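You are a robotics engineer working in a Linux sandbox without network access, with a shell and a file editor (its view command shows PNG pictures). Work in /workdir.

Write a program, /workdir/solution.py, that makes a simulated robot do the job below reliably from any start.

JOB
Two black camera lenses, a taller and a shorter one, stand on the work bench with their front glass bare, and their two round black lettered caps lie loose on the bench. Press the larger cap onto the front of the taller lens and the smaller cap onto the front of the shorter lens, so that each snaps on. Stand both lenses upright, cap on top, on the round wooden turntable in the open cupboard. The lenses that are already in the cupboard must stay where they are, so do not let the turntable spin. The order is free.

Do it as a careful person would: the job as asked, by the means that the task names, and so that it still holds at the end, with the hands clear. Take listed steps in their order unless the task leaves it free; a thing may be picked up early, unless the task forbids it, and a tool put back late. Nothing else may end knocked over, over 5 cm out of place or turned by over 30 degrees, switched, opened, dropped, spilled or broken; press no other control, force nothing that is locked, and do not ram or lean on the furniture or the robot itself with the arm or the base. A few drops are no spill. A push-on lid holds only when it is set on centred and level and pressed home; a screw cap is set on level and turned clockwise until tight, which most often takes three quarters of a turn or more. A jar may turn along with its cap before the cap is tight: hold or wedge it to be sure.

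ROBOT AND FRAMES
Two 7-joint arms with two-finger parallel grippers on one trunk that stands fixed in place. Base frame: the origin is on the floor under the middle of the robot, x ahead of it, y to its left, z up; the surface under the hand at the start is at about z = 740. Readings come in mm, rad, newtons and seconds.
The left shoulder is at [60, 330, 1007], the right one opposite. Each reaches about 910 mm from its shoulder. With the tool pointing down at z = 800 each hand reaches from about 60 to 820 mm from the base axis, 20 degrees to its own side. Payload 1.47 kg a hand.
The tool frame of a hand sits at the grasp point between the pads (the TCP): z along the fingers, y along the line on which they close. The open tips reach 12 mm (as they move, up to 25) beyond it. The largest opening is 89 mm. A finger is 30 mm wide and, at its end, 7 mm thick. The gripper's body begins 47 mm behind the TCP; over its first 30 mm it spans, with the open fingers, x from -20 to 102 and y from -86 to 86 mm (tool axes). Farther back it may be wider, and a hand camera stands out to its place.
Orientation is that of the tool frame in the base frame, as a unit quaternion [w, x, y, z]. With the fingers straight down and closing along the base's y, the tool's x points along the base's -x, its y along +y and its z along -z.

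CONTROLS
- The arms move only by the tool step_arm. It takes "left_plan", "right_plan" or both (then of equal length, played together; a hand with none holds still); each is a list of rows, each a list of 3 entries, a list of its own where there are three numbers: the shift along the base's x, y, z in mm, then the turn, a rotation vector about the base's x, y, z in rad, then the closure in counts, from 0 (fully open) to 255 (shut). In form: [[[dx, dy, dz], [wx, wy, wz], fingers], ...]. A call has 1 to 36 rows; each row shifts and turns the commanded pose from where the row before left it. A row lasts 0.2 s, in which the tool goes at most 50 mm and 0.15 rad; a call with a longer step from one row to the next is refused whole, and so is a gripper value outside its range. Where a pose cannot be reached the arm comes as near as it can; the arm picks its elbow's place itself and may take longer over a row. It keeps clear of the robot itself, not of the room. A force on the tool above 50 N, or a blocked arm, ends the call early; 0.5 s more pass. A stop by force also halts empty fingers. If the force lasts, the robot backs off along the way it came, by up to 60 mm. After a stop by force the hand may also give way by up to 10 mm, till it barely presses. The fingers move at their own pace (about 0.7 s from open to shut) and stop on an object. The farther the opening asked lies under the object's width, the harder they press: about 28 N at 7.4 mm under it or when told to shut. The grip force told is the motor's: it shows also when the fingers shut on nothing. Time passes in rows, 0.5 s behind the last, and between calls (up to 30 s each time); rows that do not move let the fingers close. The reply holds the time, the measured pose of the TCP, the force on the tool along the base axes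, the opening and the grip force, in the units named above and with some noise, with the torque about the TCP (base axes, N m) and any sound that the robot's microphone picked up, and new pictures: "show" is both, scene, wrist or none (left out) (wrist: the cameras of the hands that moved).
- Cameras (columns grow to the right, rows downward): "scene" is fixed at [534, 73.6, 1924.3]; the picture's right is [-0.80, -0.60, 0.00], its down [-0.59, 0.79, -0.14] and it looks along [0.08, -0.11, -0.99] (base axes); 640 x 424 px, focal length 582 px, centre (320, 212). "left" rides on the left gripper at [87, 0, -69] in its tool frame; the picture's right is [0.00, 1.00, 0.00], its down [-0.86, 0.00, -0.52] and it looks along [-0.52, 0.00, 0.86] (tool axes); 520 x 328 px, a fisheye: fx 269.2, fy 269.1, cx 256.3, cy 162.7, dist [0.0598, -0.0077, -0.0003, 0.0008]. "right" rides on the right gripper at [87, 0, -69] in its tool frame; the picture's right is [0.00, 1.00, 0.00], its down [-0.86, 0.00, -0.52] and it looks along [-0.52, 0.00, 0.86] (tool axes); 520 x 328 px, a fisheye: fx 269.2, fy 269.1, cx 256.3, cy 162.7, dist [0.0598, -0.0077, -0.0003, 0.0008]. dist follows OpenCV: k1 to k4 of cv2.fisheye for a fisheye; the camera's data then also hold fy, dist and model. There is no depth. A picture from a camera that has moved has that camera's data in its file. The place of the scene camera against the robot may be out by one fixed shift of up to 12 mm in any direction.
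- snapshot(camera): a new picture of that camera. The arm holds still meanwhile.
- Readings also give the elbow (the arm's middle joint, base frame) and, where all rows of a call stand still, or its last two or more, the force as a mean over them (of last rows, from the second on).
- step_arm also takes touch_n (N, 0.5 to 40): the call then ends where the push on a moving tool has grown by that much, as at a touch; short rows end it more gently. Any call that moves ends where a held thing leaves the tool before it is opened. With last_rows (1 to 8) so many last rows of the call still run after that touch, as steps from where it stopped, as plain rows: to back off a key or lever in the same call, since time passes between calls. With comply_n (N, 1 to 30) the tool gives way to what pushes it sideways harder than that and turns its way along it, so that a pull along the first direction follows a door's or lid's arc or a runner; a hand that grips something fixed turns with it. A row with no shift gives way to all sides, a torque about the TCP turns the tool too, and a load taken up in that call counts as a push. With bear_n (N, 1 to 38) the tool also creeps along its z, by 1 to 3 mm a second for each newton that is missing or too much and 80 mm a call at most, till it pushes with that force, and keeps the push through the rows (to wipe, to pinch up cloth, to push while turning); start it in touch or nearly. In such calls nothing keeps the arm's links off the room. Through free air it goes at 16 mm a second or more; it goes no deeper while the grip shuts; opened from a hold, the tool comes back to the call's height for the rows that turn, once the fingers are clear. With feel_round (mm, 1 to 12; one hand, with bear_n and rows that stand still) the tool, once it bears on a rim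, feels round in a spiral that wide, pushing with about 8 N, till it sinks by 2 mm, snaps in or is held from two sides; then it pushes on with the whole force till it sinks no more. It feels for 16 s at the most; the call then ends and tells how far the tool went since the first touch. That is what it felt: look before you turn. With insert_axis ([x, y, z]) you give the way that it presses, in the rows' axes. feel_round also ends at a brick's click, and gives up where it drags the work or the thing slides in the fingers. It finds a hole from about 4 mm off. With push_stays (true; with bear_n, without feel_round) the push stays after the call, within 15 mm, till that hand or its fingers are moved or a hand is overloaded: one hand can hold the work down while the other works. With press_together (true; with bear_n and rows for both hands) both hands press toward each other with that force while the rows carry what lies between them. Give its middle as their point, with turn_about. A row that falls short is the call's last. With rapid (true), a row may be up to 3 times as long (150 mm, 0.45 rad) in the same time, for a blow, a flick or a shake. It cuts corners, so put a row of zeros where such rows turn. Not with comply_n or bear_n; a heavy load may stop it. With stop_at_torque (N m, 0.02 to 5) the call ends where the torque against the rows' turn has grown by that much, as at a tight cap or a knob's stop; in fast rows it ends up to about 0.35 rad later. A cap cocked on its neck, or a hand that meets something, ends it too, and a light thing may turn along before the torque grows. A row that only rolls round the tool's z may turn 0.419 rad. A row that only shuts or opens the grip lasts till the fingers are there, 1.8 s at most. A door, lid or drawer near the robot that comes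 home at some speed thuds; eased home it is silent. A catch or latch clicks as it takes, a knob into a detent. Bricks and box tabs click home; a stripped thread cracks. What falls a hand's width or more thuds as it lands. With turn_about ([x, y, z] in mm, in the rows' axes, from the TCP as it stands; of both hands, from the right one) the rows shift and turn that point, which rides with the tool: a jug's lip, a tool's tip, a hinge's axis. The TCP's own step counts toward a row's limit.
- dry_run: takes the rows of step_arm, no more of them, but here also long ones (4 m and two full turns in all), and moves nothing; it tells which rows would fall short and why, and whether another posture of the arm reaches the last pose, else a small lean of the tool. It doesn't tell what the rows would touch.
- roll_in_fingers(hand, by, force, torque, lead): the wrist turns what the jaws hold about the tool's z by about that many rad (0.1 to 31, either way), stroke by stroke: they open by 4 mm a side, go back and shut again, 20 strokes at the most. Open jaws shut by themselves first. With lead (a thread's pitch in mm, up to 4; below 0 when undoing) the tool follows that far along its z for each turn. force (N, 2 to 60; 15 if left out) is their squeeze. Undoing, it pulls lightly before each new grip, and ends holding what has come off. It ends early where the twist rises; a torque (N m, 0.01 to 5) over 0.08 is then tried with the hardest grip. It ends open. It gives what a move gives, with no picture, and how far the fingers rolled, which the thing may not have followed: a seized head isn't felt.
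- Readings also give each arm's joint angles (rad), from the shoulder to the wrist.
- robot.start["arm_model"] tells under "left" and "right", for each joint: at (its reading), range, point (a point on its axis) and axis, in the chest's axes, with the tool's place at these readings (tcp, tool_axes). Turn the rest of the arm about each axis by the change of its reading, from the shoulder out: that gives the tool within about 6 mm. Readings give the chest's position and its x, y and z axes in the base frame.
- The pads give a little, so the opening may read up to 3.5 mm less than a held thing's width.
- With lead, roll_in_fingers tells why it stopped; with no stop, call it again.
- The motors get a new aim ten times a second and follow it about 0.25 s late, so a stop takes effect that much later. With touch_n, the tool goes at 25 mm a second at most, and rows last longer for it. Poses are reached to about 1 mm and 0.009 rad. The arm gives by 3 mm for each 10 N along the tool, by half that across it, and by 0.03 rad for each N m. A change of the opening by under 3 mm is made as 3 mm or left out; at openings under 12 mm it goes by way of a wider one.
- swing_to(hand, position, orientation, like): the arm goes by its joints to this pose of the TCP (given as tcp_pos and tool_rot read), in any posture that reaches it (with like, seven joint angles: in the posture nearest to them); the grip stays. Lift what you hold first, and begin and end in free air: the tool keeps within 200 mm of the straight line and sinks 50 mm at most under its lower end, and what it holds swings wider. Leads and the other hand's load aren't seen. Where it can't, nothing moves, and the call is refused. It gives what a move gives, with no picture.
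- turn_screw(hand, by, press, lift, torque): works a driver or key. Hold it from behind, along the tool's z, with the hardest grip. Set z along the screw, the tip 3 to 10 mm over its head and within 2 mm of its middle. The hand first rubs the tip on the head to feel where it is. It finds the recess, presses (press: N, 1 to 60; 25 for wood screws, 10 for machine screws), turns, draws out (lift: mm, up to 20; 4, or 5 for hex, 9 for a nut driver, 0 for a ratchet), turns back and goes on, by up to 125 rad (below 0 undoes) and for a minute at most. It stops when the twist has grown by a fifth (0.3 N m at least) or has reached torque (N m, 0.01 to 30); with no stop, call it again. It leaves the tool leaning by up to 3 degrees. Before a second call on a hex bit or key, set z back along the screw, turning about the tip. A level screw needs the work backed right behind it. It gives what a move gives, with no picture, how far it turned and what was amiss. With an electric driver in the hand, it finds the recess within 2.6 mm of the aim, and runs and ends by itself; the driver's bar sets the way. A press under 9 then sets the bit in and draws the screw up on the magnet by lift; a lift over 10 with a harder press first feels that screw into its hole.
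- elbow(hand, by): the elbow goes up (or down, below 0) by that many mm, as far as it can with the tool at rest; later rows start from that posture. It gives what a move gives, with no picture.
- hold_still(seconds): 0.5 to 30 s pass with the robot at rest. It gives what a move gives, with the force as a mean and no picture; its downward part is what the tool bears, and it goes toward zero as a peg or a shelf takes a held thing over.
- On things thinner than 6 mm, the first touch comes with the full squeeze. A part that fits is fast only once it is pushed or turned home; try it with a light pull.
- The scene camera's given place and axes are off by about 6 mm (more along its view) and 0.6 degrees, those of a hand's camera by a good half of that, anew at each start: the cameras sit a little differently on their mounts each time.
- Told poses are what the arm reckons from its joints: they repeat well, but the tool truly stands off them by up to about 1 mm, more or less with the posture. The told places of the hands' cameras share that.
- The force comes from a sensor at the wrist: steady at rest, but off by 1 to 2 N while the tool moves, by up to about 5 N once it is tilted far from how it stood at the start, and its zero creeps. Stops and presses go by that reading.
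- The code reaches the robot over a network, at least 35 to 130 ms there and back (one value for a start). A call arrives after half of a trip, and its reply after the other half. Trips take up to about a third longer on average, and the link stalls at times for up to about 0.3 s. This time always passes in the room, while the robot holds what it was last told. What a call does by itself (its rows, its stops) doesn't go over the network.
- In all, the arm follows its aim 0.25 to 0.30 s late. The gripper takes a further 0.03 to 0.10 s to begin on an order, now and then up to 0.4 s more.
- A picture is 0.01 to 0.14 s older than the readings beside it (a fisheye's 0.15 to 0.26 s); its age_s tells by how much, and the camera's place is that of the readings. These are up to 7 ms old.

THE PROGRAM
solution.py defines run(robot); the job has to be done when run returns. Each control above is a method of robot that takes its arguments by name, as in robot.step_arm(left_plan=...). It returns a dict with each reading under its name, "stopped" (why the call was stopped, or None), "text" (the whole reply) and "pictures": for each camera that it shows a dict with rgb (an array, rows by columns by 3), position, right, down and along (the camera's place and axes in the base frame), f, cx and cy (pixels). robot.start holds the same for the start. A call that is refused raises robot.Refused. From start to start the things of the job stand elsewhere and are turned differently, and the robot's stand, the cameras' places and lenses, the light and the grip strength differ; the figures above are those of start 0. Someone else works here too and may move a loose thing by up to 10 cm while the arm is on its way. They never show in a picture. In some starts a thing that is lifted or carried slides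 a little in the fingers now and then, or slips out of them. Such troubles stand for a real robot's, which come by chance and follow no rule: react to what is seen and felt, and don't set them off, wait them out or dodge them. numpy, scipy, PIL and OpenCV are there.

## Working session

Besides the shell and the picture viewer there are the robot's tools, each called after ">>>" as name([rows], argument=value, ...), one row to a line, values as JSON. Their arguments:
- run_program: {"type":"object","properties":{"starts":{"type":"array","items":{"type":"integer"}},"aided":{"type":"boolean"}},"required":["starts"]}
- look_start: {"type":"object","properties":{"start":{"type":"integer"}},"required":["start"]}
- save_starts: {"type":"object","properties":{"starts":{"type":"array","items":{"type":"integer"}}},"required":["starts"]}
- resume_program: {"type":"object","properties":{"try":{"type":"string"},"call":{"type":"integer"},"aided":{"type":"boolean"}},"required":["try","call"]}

Start 0 reads:
t: 0.0
left_tcp_pos: [337.9, 198.2, 1216.5]
left_tool_rot: [0.0, 0.0, 1.0, -0.001]
left_wrist_force: [0.0, 0.0, 0.0]
left_wrist_torque: [0.0, 0.0, 0.0]
left_opening: 89.0
left_grip_force: 0.0
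left_joint angles: [0.773, -0.452, -0.208, 1.728, -0.094, 1.855, -2.583]
left_elbow: [8.8, 394.9, 1293.0]
right_tcp_pos: [310.2, -78.9, 1279.6]
right_tool_rot: [0.0, 0.001, 1.0, 0.0]
right_wrist_force: [0.0, 0.0, 0.0]
right_wrist_torque: [0.0, 0.0, 0.0]
right_opening: 89.0
right_grip_force: 0.0
right_joint angles: [0.719, -0.155, 0.054, 1.265, 0.009, 2.032, -2.363]
right_elbow: [63.0, -323.8, 1305.0]
chest position: [-0.1, -0.2, 1007.2]
chest axes: [[1.0, -0.0002, 0.0], [0.0002, 1.0, 0.0], [0.0, 0.0, 1.0]]
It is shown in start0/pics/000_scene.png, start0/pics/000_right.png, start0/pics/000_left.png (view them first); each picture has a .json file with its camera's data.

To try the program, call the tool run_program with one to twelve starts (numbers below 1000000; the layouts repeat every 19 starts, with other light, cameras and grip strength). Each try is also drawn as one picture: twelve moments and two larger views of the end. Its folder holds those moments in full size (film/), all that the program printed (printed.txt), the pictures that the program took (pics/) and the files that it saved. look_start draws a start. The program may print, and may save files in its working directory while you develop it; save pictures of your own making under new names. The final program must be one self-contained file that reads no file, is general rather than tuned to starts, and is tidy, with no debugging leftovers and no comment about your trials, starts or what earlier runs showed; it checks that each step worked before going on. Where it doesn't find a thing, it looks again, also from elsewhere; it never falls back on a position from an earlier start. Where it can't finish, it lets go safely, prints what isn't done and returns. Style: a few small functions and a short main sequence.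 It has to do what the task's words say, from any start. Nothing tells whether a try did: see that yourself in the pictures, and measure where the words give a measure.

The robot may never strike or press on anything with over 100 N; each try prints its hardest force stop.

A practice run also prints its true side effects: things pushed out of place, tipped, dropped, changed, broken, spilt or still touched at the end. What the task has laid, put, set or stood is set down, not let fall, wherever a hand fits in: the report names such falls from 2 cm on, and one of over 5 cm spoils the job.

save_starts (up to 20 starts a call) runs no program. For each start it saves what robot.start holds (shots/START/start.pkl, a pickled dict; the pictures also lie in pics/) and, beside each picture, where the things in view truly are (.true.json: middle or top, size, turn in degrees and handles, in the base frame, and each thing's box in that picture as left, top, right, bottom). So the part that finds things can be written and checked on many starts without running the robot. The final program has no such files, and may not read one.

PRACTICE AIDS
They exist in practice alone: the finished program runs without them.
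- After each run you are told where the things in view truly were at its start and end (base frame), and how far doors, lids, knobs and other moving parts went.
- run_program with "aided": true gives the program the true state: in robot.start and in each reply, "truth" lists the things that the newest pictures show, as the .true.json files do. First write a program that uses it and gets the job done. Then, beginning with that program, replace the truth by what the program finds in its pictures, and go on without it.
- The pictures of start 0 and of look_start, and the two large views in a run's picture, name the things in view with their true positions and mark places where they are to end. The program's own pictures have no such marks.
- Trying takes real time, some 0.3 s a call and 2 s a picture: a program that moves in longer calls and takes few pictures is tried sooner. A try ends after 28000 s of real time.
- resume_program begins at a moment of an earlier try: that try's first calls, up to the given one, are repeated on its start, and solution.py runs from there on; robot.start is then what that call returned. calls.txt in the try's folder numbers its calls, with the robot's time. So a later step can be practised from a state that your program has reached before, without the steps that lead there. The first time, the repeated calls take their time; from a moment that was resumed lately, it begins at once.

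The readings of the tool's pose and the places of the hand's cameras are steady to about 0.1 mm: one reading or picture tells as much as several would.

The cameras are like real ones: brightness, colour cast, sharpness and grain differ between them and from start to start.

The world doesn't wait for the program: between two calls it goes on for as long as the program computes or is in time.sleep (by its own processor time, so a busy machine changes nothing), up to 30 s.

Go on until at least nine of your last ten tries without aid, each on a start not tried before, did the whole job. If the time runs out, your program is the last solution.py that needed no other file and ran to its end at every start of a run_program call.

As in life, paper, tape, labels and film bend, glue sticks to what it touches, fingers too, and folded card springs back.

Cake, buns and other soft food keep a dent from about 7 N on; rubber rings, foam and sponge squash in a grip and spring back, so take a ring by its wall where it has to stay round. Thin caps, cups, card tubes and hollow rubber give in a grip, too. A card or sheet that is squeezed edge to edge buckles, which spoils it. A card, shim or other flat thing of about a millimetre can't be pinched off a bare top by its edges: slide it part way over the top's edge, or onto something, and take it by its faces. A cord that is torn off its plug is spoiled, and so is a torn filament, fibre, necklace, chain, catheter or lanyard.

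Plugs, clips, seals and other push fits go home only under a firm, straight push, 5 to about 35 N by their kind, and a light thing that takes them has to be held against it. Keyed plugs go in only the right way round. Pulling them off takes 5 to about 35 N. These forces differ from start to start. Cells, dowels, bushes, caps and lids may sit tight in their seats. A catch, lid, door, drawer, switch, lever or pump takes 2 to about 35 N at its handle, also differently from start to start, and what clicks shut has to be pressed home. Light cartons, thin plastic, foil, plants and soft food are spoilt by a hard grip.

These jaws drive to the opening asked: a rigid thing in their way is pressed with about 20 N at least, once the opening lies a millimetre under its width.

```bash
cd /workdir; ls -laR . | head -50; cat start0/pics/*.json; nproc; free -g; python3 -c "import cv2,scipy,numpy;print(cv2.__version__,scipy.__version__,numpy.__version__)"; pip list 2>/dev/null
```

```text
.:
total 16
drwxr-xr-x  4 agent agent 4096 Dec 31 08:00 .
drwxr-xr-x 22 root  root  4096 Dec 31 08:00 ..
drwxr-xr-x  2 agent agent 4096 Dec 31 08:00 pics
drwxr-xr-x  3 agent agent 4096 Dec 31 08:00 start0

./pics:
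total 8
drwxr-xr-x 2 agent agent 4096 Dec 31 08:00 .
drwxr-xr-x 4 agent agent 4096 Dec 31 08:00 ..

./start0:
total 12
drwxr-xr-x 3 agent agent 4096 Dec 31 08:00 .
drwxr-xr-x 4 agent agent 4096 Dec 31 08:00 ..
drwxr-xr-x 2 agent agent 4096 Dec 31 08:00 pics

./start0/pics:
total 772
drwxr-xr-x 2 agent agent   4096 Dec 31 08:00 .
drwxr-xr-x 3 agent agent   4096 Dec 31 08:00 ..
-rw-r--r-- 1 agent agent    272 Jan  1  1970 000_left.json
-rw-r--r-- 1 agent agent 209729 Jan  1  1970 000_left.png
-rw-r--r-- 1 agent agent    272 Jan  1  1970 000_right.json
-rw-r--r-- 1 agent agent 201417 Jan  1  1970 000_right.png
-rw-r--r-- 1 agent agent    195 Jan  1  1970 000_scene.json
-rw-r--r-- 1 agent agent 350617 Jan  1  1970 000_scene.png
{"position": [250.8, 197.8, 1286.0], "right": [0.0007, 1.0, -0.0005], "down": [0.8565, -0.0004, 0.5163], "along": [0.5163, -0.0008, -0.8565], "f": 269.2, "cx": 256.3, "cy": 162.7, "fy": 269.1, "dist": [0.0598, -0.0077, -0.0003, 0.0008], "model": "fisheye", "age_s": 0.249}{"position": [223.4, -79.3, 1349.0], "right": [0.0014, 1.0, -0.0002], "down": [0.8566, -0.0011, 0.5161], "along": [0.5161, -0.0009, -0.8566], "f": 269.2, "cx": 256.3, "cy": 162.7, "fy": 269.1, "dist": [0.0598, -0.0077, -0.0003, 0.0008], "model": "fisheye", "age_s": 0.199}{"position": [534.0, 73.6, 1924.3], "right": [-0.8011, -0.5986, 0.0], "down": [-0.593, 0.7937, -0.1356], "along": [0.0811, -0.1086, -0.9908], "f": 582.5, "cx": 320.0, "cy": 212.0, "age_s": 0.035}2
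               total        used        free      shared  buff/cache   available
Mem:               3           0           3           0           0           3
Swap:              0           0           0
4.12.0 1.16.1 2.3.5
```

View /workdir/start0/pics/000_scene.png

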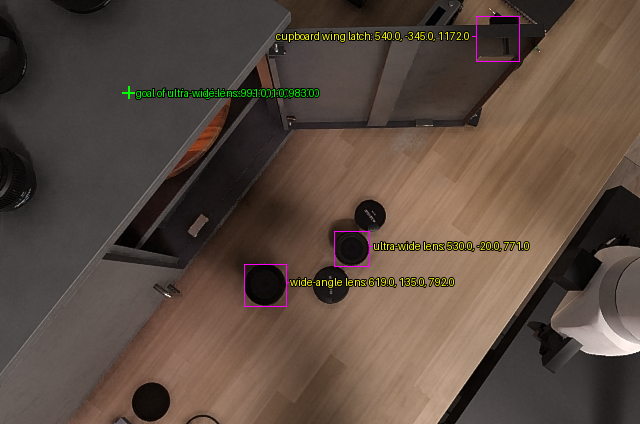

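View /workdir/start0/pics/000_right.png

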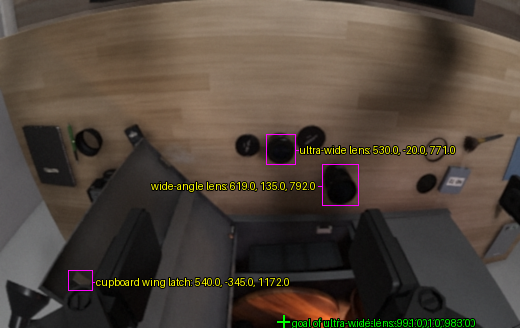

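View /workdir/start0/pics/000_left.png

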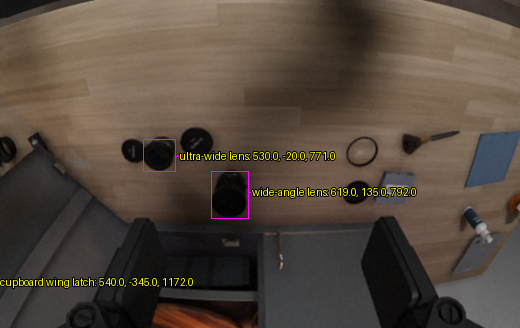

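>>> save_starts(starts=[0,1,2,3,4,5,6,7,8,9,10,11,12,13,14,15,16,17,18])

```text
shots/0: start.pkl, pics/000_scene.true.json, pics/000_right.true.json, pics/000_left.true.json
shots/1: start.pkl, pics/000_scene.true.json, pics/000_right.true.json, pics/000_left.true.json
shots/2: start.pkl, pics/000_scene.true.json, pics/000_right.true.json, pics/000_left.true.json
shots/3: start.pkl, pics/000_scene.true.json, pics/000_right.true.json, pics/000_left.true.json
shots/4: start.pkl, pics/000_scene.true.json, pics/000_right.true.json, pics/000_left.true.json
shots/5: start.pkl, pics/000_scene.true.json, pics/000_right.true.json, pics/000_left.true.json
shots/6: start.pkl, pics/000_scene.true.json, pics/000_right.true.json, pics/000_left.true.json
shots/7: start.pkl, pics/000_scene.true.json, pics/000_right.true.json, pics/000_left.true.json
shots/8: start.pkl, pics/000_scene.true.json, pics/000_right.true.json, pics/000_left.true.json
shots/9: start.pkl, pics/000_scene.true.json, pics/000_right.true.json, pics/000_left.true.json
shots/10: start.pkl, pics/000_scene.true.json, pics/000_right.true.json, pics/000_left.true.json
shots/11: start.pkl, pics/000_scene.true.json, pics/000_right.true.json, pics/000_left.true.json
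shots/12: start.pkl, pics/000_scene.true.json, pics/000_right.true.json, pics/000_left.true.json
shots/13: start.pkl, pics/000_scene.true.json, pics/000_right.true.json, pics/000_left.true.json
shots/14: start.pkl, pics/000_scene.true.json, pics/000_right.true.json, pics/000_left.true.json
shots/15: start.pkl, pics/000_scene.true.json, pics/000_right.true.json, pics/000_left.true.json
shots/16: start.pkl, pics/000_scene.true.json, pics/000_right.true.json, pics/000_left.true.json
shots/17: start.pkl, pics/000_scene.true.json, pics/000_right.true.json, pics/000_left.true.json
shots/18: start.pkl, pics/000_scene.true.json, pics/000_right.true.json, pics/000_left.true.json
```

```bash
cd /workdir; ls shots/0/pics; for f in shots/0/pics/*.true.json; do echo $f; cat $f; echo; done; python3 -c "
import pickle
s=pickle.load(open('shots/0/start.pkl','rb'))
for k,v in s.items():
    if k=='pictures':
        for c,p in v.items(): print(c,{a:(b if a!='rgb' else b.shape) for a,b in p.items()})
    else: print(k,v)
"
```

```text
000_left.json
000_left.png
000_left.true.json
000_right.json
000_right.png
000_right.true.json
000_scene.json
000_scene.png
000_scene.true.json
shots/0/pics/000_left.true.json
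{"time_s": 0.0, "things": [{"name": "ultra-wide lens", "centre": [530.0, -20.0, 771.0], "size": [67.0, 67.0, 52.0], "yaw": -90.0, "tilt": 0, "foot_top_z": [745.0, 797.0], "box": [143, 139, 175, 171]}, {"name": "wide-angle lens", "centre": [619.0, 135.0, 792.0], "size": [78.0, 78.0, 94.0], "yaw": -96.0, "tilt": 0, "foot_top_z": [744.0, 839.0], "box": [211, 171, 248, 218]}, {"name": "turntable platter", "top": [991.0, 1.0, 983.0], "size": [300.0, 300.0], "yaw": -90.0}, {"name": "cupboard wing latch", "centre": [540.0, -345.0, 1172.0], "handles": [[547.0, -358.0, 1172.0]], "moves": "turns", "axis": [-0.62, 0.79, 0.0], "pivot": [536.0, -344.0, 1172.0], "now": 90.0, "shut_open": [0.0, 90.0], "box": [-58, 270, -41, 293]}]}
shots/0/pics/000_right.true.json
{"time_s": 0.0, "things": [{"name": "ultra-wide lens", "centre": [530.0, -20.0, 771.0], "size": [67.0, 67.0, 52.0], "yaw": -90.0, "tilt": 0, "foot_top_z": [745.0, 797.0], "box": [266, 134, 295, 164]}, {"name": "wide-angle lens", "centre": [619.0, 135.0, 792.0], "size": [78.0, 78.0, 94.0], "yaw": -96.0, "tilt": 0, "foot_top_z": [744.0, 839.0], "box": [322, 164, 358, 205]}, {"name": "turntable platter", "top": [991.0, 1.0, 983.0], "size": [300.0, 300.0], "yaw": -90.0}, {"name": "cupboard wing latch", "centre": [540.0, -345.0, 1172.0], "handles": [[547.0, -358.0, 1172.0]], "moves": "turns", "axis": [-0.62, 0.79, 0.0], "pivot": [536.0, -344.0, 1172.0], "now": 90.0, "shut_open": [0.0, 90.0], "box": [68, 270, 92, 290]}]}
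shots/0/pics/000_scene.true.json
{"time_s": 0.0, "things": [{"name": "ultra-wide lens", "centre": [530.0, -20.0, 771.0], "size": [67.0, 67.0, 52.0], "yaw": -90.0, "tilt": 0, "foot_top_z": [745.0, 797.0], "box": [334, 231, 369, 266]}, {"name": "wide-angle lens", "centre": [619.0, 135.0, 792.0], "size": [78.0, 78.0, 94.0], "yaw": -96.0, "tilt": 0, "foot_top_z": [744.0, 839.0], "box": [244, 264, 286, 306]}, {"name": "turntable platter", "top": [991.0, 1.0, 983.0], "size": [300.0, 300.0], "yaw": -90.0}, {"name": "cupboard wing latch", "centre": [540.0, -345.0, 1172.0], "handles": [[547.0, -358.0, 1172.0]], "moves": "turns", "axis": [-0.62, 0.79, 0.0], "pivot": [536.0, -344.0, 1172.0], "now": 90.0, "shut_open": [0.0, 90.0], "box": [476, 16, 519, 61]}]}
stopped None
text t: 0.0
left_tcp_pos: [337.9, 198.2, 1216.5]
left_tool_rot: [0.0, 0.0, 1.0, -0.001]
left_wrist_force: [0.0, 0.0, 0.0]
left_wrist_torque: [0.0, 0.0, 0.0]
left_opening: 89.0
left_grip_force: 0.0
left_joint angles: [0.773, -0.452, -0.208, 1.728, -0.094, 1.855, -2.583]
left_elbow: [8.8, 394.9, 1293.0]
right_tcp_pos: [310.2, -78.9, 1279.6]
right_tool_rot: [0.0, 0.001, 1.0, 0.0]
right_wrist_force: [0.0, 0.0, 0.0]
right_wrist_torque: [0.0, 0.0, 0.0]
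right_opening: 89.0
right_grip_force: 0.0
right_joint angles: [0.719, -0.155, 0.054, 1.265, 0.009, 2.032, -2.363]
right_elbow: [63.0, -323.8, 1305.0]
chest position: [-0.1, -0.2, 1007.2]
chest axes: [[1.0, -0.0002, 0.0], [0.0002, 1.0, 0.0], [0.0, 0.0, 1.0]]
t 0.0
left_tcp_pos [337.9, 198.2, 1216.5]
left_tool_rot [0.0, 0.0, 1.0, -0.001]
left_wrist_force [0.0, 0.0, 0.0]
left_wrist_torque [0.0, 0.0, 0.0]
left_opening 89.0
left_grip_force 0.0
left_joint angles [0.773, -0.452, -0.208, 1.728, -0.094, 1.855, -2.583]
left_elbow [8.8, 394.9, 1293.0]
right_tcp_pos [310.2, -78.9, 1279.6]
right_tool_rot [0.0, 0.001, 1.0, 0.0]
right_wrist_force [0.0, 0.0, 0.0]
right_wrist_torque [0.0, 0.0, 0.0]
right_opening 89.0
right_grip_force 0.0
right_joint angles [0.719, -0.155, 0.054, 1.265, 0.009, 2.032, -2.363]
right_elbow [63.0, -323.8, 1305.0]
chest position [-0.1, -0.2, 1007.2]
chest axes [[1.0, -0.0002, 0.0], [0.0002, 1.0, 0.0], [0.0, 0.0, 1.0]]
scene {'position': array([ 534. ,   73.6, 1924.3]), 'right': array([-0.8011, -0.5986,  0.    ]), 'down': array([-0.593 ,  0.7937, -0.1356]), 'along': array([ 0.0811, -0.1086, -0.9908]), 'f': 582.5, 'cx': 320.0, 'cy': 212.0, 'age_s': 0.035, 'rgb': (424, 640, 3)}
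right {'position': array([ 223.4,  -79.3, 1349. ]), 'right': array([ 1.4e-03,  1.0e+00, -2.0e-04]), 'down': array([ 0.8566, -0.0011,  0.5161]), 'along': array([ 0.5161, -0.0009, -0.8566]), 'f': 269.2, 'cx': 256.3, 'cy': 162.7, 'fy': 269.1, 'dist': array([ 0.0598, -0.0077, -0.0003,  0.0008]), 'model': 'fisheye', 'age_s': 0.199, 'rgb': (328, 520, 3)}
left {'position': array([ 250.8,  197.8, 1286. ]), 'right': array([ 7.e-04,  1.e+00, -5.e-04]), 'down': array([ 8.565e-01, -4.000e-04,  5.163e-01]), 'along': array([ 5.163e-01, -8.000e-04, -8.565e-01]), 'f': 269.2, 'cx': 256.3, 'cy': 162.7, 'fy': 269.1, 'dist': array([ 0.0598, -0.0077, -0.0003,  0.0008]), 'model': 'fisheye', 'age_s': 0.249, 'rgb': (328, 520, 3)}
arm_model {'left': {'at': [0.77266, -0.45239, -0.20822, 1.72875, -0.0939, 1.85459, -2.58344], 'range': [[-3.05433, 3.05433], [-2.02458, 2.05949], [-3.05433, 3.05433], [-0.05236, 3.15905], [-3.05433, 3.05433], [-1.65806, 3.10669], [-3.05433, 3.05433]], 'point': [[60.0, 330.0, 0.0], [60.0, 330.0, 0.0], [-31.7, 419.4, 263.5], [8.9, 394.9, 286.0], [273.2, 238.5, 456.3], [273.2, 238.5, 456.3], [337.7, 198.2, 359.3]], 'axis': [[0.0, 0.0, -1.0], [0.698, 0.7161, 0.0], [0.313, -0.3052, -0.8994], [0.5498, 0.8304, -0.0904], [-0.814, 0.5083, -0.281], [0.5298, 0.8481, -0.0004], [-0.0007, 0.0009, 1.0]], 'slides': [False, False, False, False, False, False, False], 'tcp': [337.9, 198.0, 209.6], 'tool_axes': [[-1.0, 0.0001, -0.0007], [0.0001, 1.0, -0.0009], [0.0007, -0.0009, -1.0]]}, 'right': {'at': [0.7196, -0.15568, 0.05498, 1.26501, 0.00873, 2.03209, -2.36318], 'range': [[-3.05433, 3.05433], [-2.02458, 2.05949], [-3.05433, 3.05433], [-0.05236, 3.15905], [-3.05433, 3.05433], [-1.65806, 3.10669], [-3.05433, 3.05433]], 'point': [[60.0, -330.0, 0.0], [60.0, -330.0, 0.0], [25.8, -359.9,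 289.5], [62.9, -323.6, 297.6], [256.2, -132.0, 519.4], [256.2, -132.0, 519.4], [310.4, -78.8, 422.4]], 'axis': [[0.0, 0.0, 1.0], [-0.6591, 0.7521, 0.0], [-0.1166, -0.1022, 0.9879], [-0.6989, 0.7152, -0.0085], [0.6378, 0.6286, 0.445], [-0.7017, 0.7125, -0.0008], [0.0005, -0.0006, -1.0]], 'slides': [False, False, False, False, False, False, False], 'tcp': [310.5, -78.8, 272.6], 'tool_axes': [[-1.0, 0.0007, -0.0005], [0.0007, 1.0, -0.0006], [0.0005, -0.0006, -1.0]]}}
```

```bash
cd /workdir; cat > tab.py <<'E'
import pickle,json,numpy as np
from PIL import Image
for i in range(19):
    s=pickle.load(open(f'shots/{i}/start.pkl','rb'))
    th={}
    for c in ['scene','left','right']:
        for t in json.load(open(f'shots/{i}/pics/000_{c}.true.json'))['things']: th[t['name']]=t
    print(i,'L',s['left_tcp_pos'],'R',s['right_tcp_pos'],'chest',s['chest position'],'cam',s['pictures']['scene']['position'],s['pictures']['scene']['f'])
    for n,t in th.items(): print('    ',n,t.get('centre',t.get('top')),t.get('size'),t.get('yaw'),t.get('foot_top_z'),t.get('axis'))
for k in range(0,19,6):
    im=Image.new('RGB',(640*2,424*3))
    for j,i in enumerate(range(k,min(k+6,19))):
        im.paste(Image.open(f'shots/{i}/pics/000_scene.png'),((j%2)*640,(j//2)*424))
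    im.save(f'pics/sc{k}.png')
E
python3 tab.py
```

```text
0 L [337.9, 198.2, 1216.5] R [310.2, -78.9, 1279.6] chest [-0.1, -0.2, 1007.2] cam [ 534.    73.6 1924.3] 582.5
     ultra-wide lens [530.0, -20.0, 771.0] [67.0, 67.0, 52.0] -90.0 [745.0, 797.0] None
     wide-angle lens [619.0, 135.0, 792.0] [78.0, 78.0, 94.0] -96.0 [744.0, 839.0] None
     turntable platter [991.0, 1.0, 983.0] [300.0, 300.0] -90.0 None None
     cupboard wing latch [540.0, -345.0, 1172.0] None None None [-0.62, 0.79, 0.0]
1 L [294.5, 126.6, 1266.0] R [298.9, -115.6, 1274.6] chest [-0.1, -0.2, 1006.9] cam [ 520.4   40.8 1992.2] 405.4
     ultra-wide lens [530.0, -20.0, 771.0] [67.0, 67.0, 52.0] -90.0 [745.0, 797.0] None
     wide-angle lens [530.0, 120.0, 792.0] [78.0, 78.0, 94.0] -90.0 [744.0, 839.0] None
     turntable platter [991.0, 1.0, 983.0] [300.0, 300.0] -90.0 None None
     cupboard wing latch [540.0, -345.0, 1172.0] None None None [-0.62, 0.79, 0.0]
2 L [344.9, 183.8, 1185.6] R [364.4, -142.1, 1213.4] chest [0.0, -0.1, 1006.9] cam [ 500.6  -70.3 1880.8] 470.1
     ultra-wide lens [530.0, -20.0, 771.0] [67.0, 67.0, 52.0] -90.0 [745.0, 797.0] None
     wide-angle lens [628.0, 131.0, 792.0] [78.0, 78.0, 94.0] -166.0 [744.0, 839.0] None
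     turntable platter [991.0, 1.0, 983.0] [300.0, 300.0] -90.0 None None
     cupboard wing latch [540.0, -345.0, 1172.0] None None None [-0.62, 0.79, 0.0]
     right cupboard door [646.0, -255.0, 990.0] None None None [0.0, 0.0, 1.0]
3 L [348.4, 178.7, 1266.4] R [358.2, -157.8, 1210.9] chest [0.0, 0.1, 1007.1] cam [ 534.1  100.5 1898.6] 512.5
     ultra-wide lens [530.0, -20.0, 771.0] [67.0, 67.0, 52.0] -90.0 [745.0, 797.0] None
     wide-angle lens [530.0, 120.0, 792.0] [78.0, 78.0, 94.0] -90.0 [744.0, 839.0] None
     turntable platter [991.0, 1.0, 983.0] [300.0, 300.0] -90.0 None None
     cupboard wing latch [540.0, -345.0, 1172.0] None None None [-0.62, 0.79, 0.0]
     right cupboard door [646.0, -255.0, 990.0] None None None [0.0, 0.0, 1.0]
4 L [347.2, 179.9, 1229.1] R [367.1, -135.4, 1211.7] chest [0.0, 0.1, 1007.1] cam [ 378.1   64.  1932.3] 428.6
     ultra-wide lens [530.0, -20.0, 771.0] [67.0, 67.0, 52.0] -90.0 [745.0, 797.0] None
     wide-angle lens [530.0, 120.0, 792.0] [78.0, 78.0, 94.0] -90.0 [744.0, 839.0] None
     turntable platter [991.0, 1.0, 983.0] [300.0, 300.0] -90.0 None None
     cupboard wing latch [540.0, -345.0, 1172.0] None None None [-0.62, 0.79, 0.0]
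     right cupboard door [646.0, -255.0, 990.0] None None None [0.0, 0.0, 1.0]
5 L [348.6, 178.8, 1246.7] R [310.7, -77.5, 1271.2] chest [0.2, 0.0, 1007.1] cam [ 406.7  210.1 1940. ] 582.5
     ultra-wide lens [530.0, -20.0, 771.0] [67.0, 67.0, 52.0] -90.0 [745.0, 797.0] None
     wide-angle lens [530.0, 120.0, 792.0] [78.0, 78.0, 94.0] -90.0 [744.0, 839.0] None
     turntable platter [991.0, 1.0, 983.0] [300.0, 300.0] -90.0 None None
     cupboard wing latch [540.0, -345.0, 1172.0] None None None [-0.62, 0.79, 0.0]
6 L [357.7, 158.9, 1264.9] R [356.7, -161.6, 1227.6] chest [0.2, -0.1, 1006.9] cam [ 401.5 -108.  1952.1] 408.4
     ultra-wide lens [530.0, -20.0, 771.0] [67.0, 67.0, 52.0] -90.0 [745.0, 797.0] None
     wide-angle lens [467.0, 125.0, 792.0] [78.0, 78.0, 94.0] -167.0 [744.0, 839.0] None
     turntable platter [991.0, 1.0, 983.0] [300.0, 300.0] -90.0 None None
     cupboard wing latch [540.0, -345.0, 1172.0] None None None [-0.62, 0.79, 0.0]
     right cupboard door [646.0, -255.0, 990.0] None None None [0.0, 0.0, 1.0]
7 L [326.5, 216.6, 1289.3] R [381.7, -87.8, 1221.2] chest [-0.0, -0.1, 1006.9] cam [ 351.1 -186.9 2225.5] 582.5
     ultra-wide lens [530.0, 30.0, 771.0] [67.0, 67.0, 52.0] -90.0 [745.0, 797.0] None
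     wide-angle lens [530.0, 170.0, 792.0] [78.0, 78.0, 94.0] -90.0 [744.0, 839.0] None
     turntable platter [991.0, 51.0, 983.0] [300.0, 300.0] -90.0 None None
     cupboard wing latch [540.0, -295.0, 1172.0] None None None [-0.62, 0.79, 0.0]
     right cupboard door [646.0, -205.0, 990.0] None None None [0.0, 0.0, 1.0]
8 L [270.4, 171.8, 1288.2] R [382.9, -80.3, 1189.7] chest [0.1, 0.0, 1006.9] cam [ 347.1   68.6 1906.7] 410.6
     ultra-wide lens [530.0, 30.0, 771.0] [67.0, 67.0, 52.0] -90.0 [745.0, 797.0] None
     wide-angle lens [583.0, 151.0, 792.0] [78.0, 78.0, 94.0] 2.0 [744.0, 839.0] None
     turntable platter [991.0, 51.0, 983.0] [300.0, 300.0] -90.0 None None
     cupboard wing latch [540.0, -295.0, 1172.0] None None None [-0.62, 0.79, 0.0]
     right cupboard door [646.0, -205.0, 990.0] None None None [0.0, 0.0, 1.0]
     ultra-wide lens focus ring [530.0, 30.0, 787.0] None None None [0.0, 0.0, -1.0]
9 L [342.7, 190.8, 1203.2] R [363.0, -144.6, 1244.2] chest [-0.2, 0.0, 1007.0] cam [ 467.7  129.7 1983.9] 578.1
     ultra-wide lens [530.0, -20.0, 771.0] [67.0, 67.0, 52.0] -90.0 [745.0, 797.0] None
     wide-angle lens [530.0, 120.0, 792.0] [78.0, 78.0, 94.0] -90.0 [744.0, 839.0] None
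     turntable platter [991.0, 1.0, 983.0] [300.0, 300.0] -90.0 None None
     cupboard wing latch [540.0, -345.0, 1172.0] None None None [-0.62, 0.79, 0.0]
     right cupboard door [646.0, -255.0, 990.0] None None None [0.0, 0.0, 1.0]
     wide-angle lens focus ring [530.0, 120.0, 804.0] None None None [0.0, 0.0, -1.0]
10 L [348.2, 179.4, 1200.4] R [367.7, -135.2, 1220.4] chest [-0.0, -0.1, 1006.9] cam [ 399.3  -72.7 1929.6] 371.5
     ultra-wide lens [530.0, -20.0, 771.0] [67.0, 67.0, 52.0] -90.0 [745.0, 797.0] None
     wide-angle lens [530.0, 120.0, 792.0] [78.0, 78.0, 94.0] -90.0 [744.0, 839.0] None
     turntable platter [991.0, 1.0, 983.0] [300.0, 300.0] -90.0 None None
     cupboard wing latch [540.0, -345.0, 1172.0] None None None [-0.62, 0.79, 0.0]
     right cupboard door [646.0, -255.0, 990.0] None None None [0.0, 0.0, 1.0]
     wide-angle lens focus ring [530.0, 120.0, 804.0] None None None [0.0, 0.0, -1.0]
11 L [355.0, 164.8, 1193.4] R [365.8, -139.4, 1190.4] chest [0.2, 0.0, 1007.0] cam [ 277.4  572.3 1552.5] 513.9
     ultra-wide lens [530.0, -20.0, 771.0] [67.0, 67.0, 52.0] -90.0 [745.0, 797.0] None
     wide-angle lens [530.0, 120.0, 792.0] [78.0, 78.0, 94.0] -90.0 [744.0, 839.0] None
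     turntable platter [991.0, 1.0, 983.0] [300.0, 300.0] -90.0 None None
     cupboard wing latch [540.0, -345.0, 1172.0] None None None [-0.62, 0.79, 0.0]
     right cupboard door [646.0, -255.0, 990.0] None None None [0.0, 0.0, 1.0]
     wide-angle lens focus ring [530.0, 120.0, 804.0] None None None [0.0, 0.0, -1.0]
12 L [359.4, 154.4, 1227.9] R [285.6, -144.8, 1289.3] chest [0.1, 0.1, 1007.1] cam [ 327.9 -146.4 1927.2] 531.6
     ultra-wide lens [530.0, -70.0, 771.0] [67.0, 67.0, 52.0] -90.0 [745.0, 797.0] None
     wide-angle lens [530.0, 70.0, 792.0] [78.0, 78.0, 94.0] -90.0 [744.0, 839.0] None
     turntable platter [991.0, -49.0, 983.0] [300.0, 300.0] -90.0 None None
     cupboard wing latch [540.0, -395.0, 1172.0] None None None [-0.62, 0.79, 0.0]
13 L [348.5, 178.9, 1216.8] R [363.1, -146.1, 1188.5] chest [-0.1, -0.1, 1006.9] cam [ 215.    13.8 2156.3] 556.6
     ultra-wide lens [530.0, -20.0, 771.0] [67.0, 67.0, 52.0] -90.0 [745.0, 797.0] None
     wide-angle lens [530.0, 120.0, 792.0] [78.0, 78.0, 94.0] -90.0 [744.0, 839.0] None
     turntable platter [991.0, 1.0, 983.0] [300.0, 300.0] -90.0 None None
     cupboard wing latch [540.0, -345.0, 1172.0] None None None [-0.62, 0.79, 0.0]
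     right cupboard door [646.0, -255.0, 990.0] None None None [0.0, 0.0, 1.0]
14 L [297.6, 118.8, 1265.6] R [362.7, -147.9, 1224.7] chest [-0.1, -0.3, 1007.1] cam [ 232.1 -141.1 2211.3] 582.5
     ultra-wide lens [530.0, -70.0, 771.0] [67.0, 67.0, 52.0] -90.0 [745.0, 797.0] None
     wide-angle lens [530.0, 70.0, 792.0] [78.0, 78.0, 94.0] -90.0 [744.0, 839.0] None
     turntable platter [991.0, -49.0, 983.0] [300.0, 300.0] -90.0 None None
     cupboard wing latch [540.0, -395.0, 1172.0] None None None [-0.62, 0.79, 0.0]
     right cupboard door [646.0, -305.0, 990.0] None None None [0.0, 0.0, 1.0]
15 L [360.4, 152.6, 1183.8] R [310.3, -79.5, 1256.5] chest [-0.1, -0.2, 1006.9] cam [ 371.5  -17.8 1935.4] 442.3
     ultra-wide lens [530.0, -20.0, 771.0] [67.0, 67.0, 52.0] -90.0 [745.0, 797.0] None
     wide-angle lens [496.0, 123.0, 792.0] [78.0, 78.0, 94.0] -82.0 [744.0, 839.0] None
     turntable platter [991.0, 1.0, 983.0] [300.0, 300.0] -90.0 None None
     cupboard wing latch [540.0, -345.0, 1172.0] None None None [-0.62, 0.79, 0.0]
     wide-angle lens focus ring [496.0, 123.0, 804.0] None None None [0.0, 0.0, -1.0]
     wide-angle lens front cap [368.0, 80.0, 744.0] [74.0, 74.0, 8.0] -90.0 [740.0, 748.0] None
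16 L [324.2, 219.0, 1219.2] R [315.5, -56.2, 1260.7] chest [0.0, -0.1, 1006.9] cam [ 527.4 -229.9 1861. ] 582.5
     ultra-wide lens [530.0, 30.0, 771.0] [67.0, 67.0, 52.0] -90.0 [745.0, 797.0] None
     wide-angle lens [530.0, 170.0, 792.0] [78.0, 78.0, 94.0] -90.0 [744.0, 839.0] None
     turntable platter [991.0, 51.0, 983.0] [300.0, 300.0] -90.0 None None
     cupboard wing latch [540.0, -295.0, 1172.0] None None None [-0.62, 0.79, 0.0]
17 L [361.9, 150.1, 1206.8] R [357.7, -159.5, 1259.6] chest [0.2, 0.0, 1007.0] cam [ 332.8   62.1 1932.3] 449.2
     ultra-wide lens [530.0, -70.0, 771.0] [67.0, 67.0, 52.0] -90.0 [745.0, 797.0] None
     wide-angle lens [530.0, 70.0, 792.0] [78.0, 78.0, 94.0] -90.0 [744.0, 839.0] None
     turntable platter [991.0, -49.0, 983.0] [300.0, 300.0] -90.0 None None
     cupboard wing latch [540.0, -395.0, 1172.0] None None None [-0.62, 0.79, 0.0]
     right cupboard door [646.0, -305.0, 990.0] None None None [0.0, 0.0, 1.0]
     wide-angle lens focus ring [530.0, 70.0, 804.0] None None None [0.0, 0.0, -1.0]
18 L [323.4, 220.4, 1189.6] R [311.9, -71.9, 1260.6] chest [-0.1, -0.0, 1006.9] cam [ 467.4  -75.1 1951.9] 582.5
     ultra-wide lens [530.0, 30.0, 771.0] [67.0, 67.0, 52.0] -90.0 [745.0, 797.0] None
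     wide-angle lens [461.0, 177.0, 792.0] [78.0, 78.0, 94.0] -134.0 [744.0, 839.0] None
     turntable platter [991.0, 51.0, 983.0] [300.0, 300.0] -90.0 None None
     cupboard wing latch [540.0, -295.0, 1172.0] None None None [-0.62, 0.79, 0.0]
     wide-angle lens focus ring [461.0, 177.0, 804.0] None None None [0.0, 0.0, -1.0]
```

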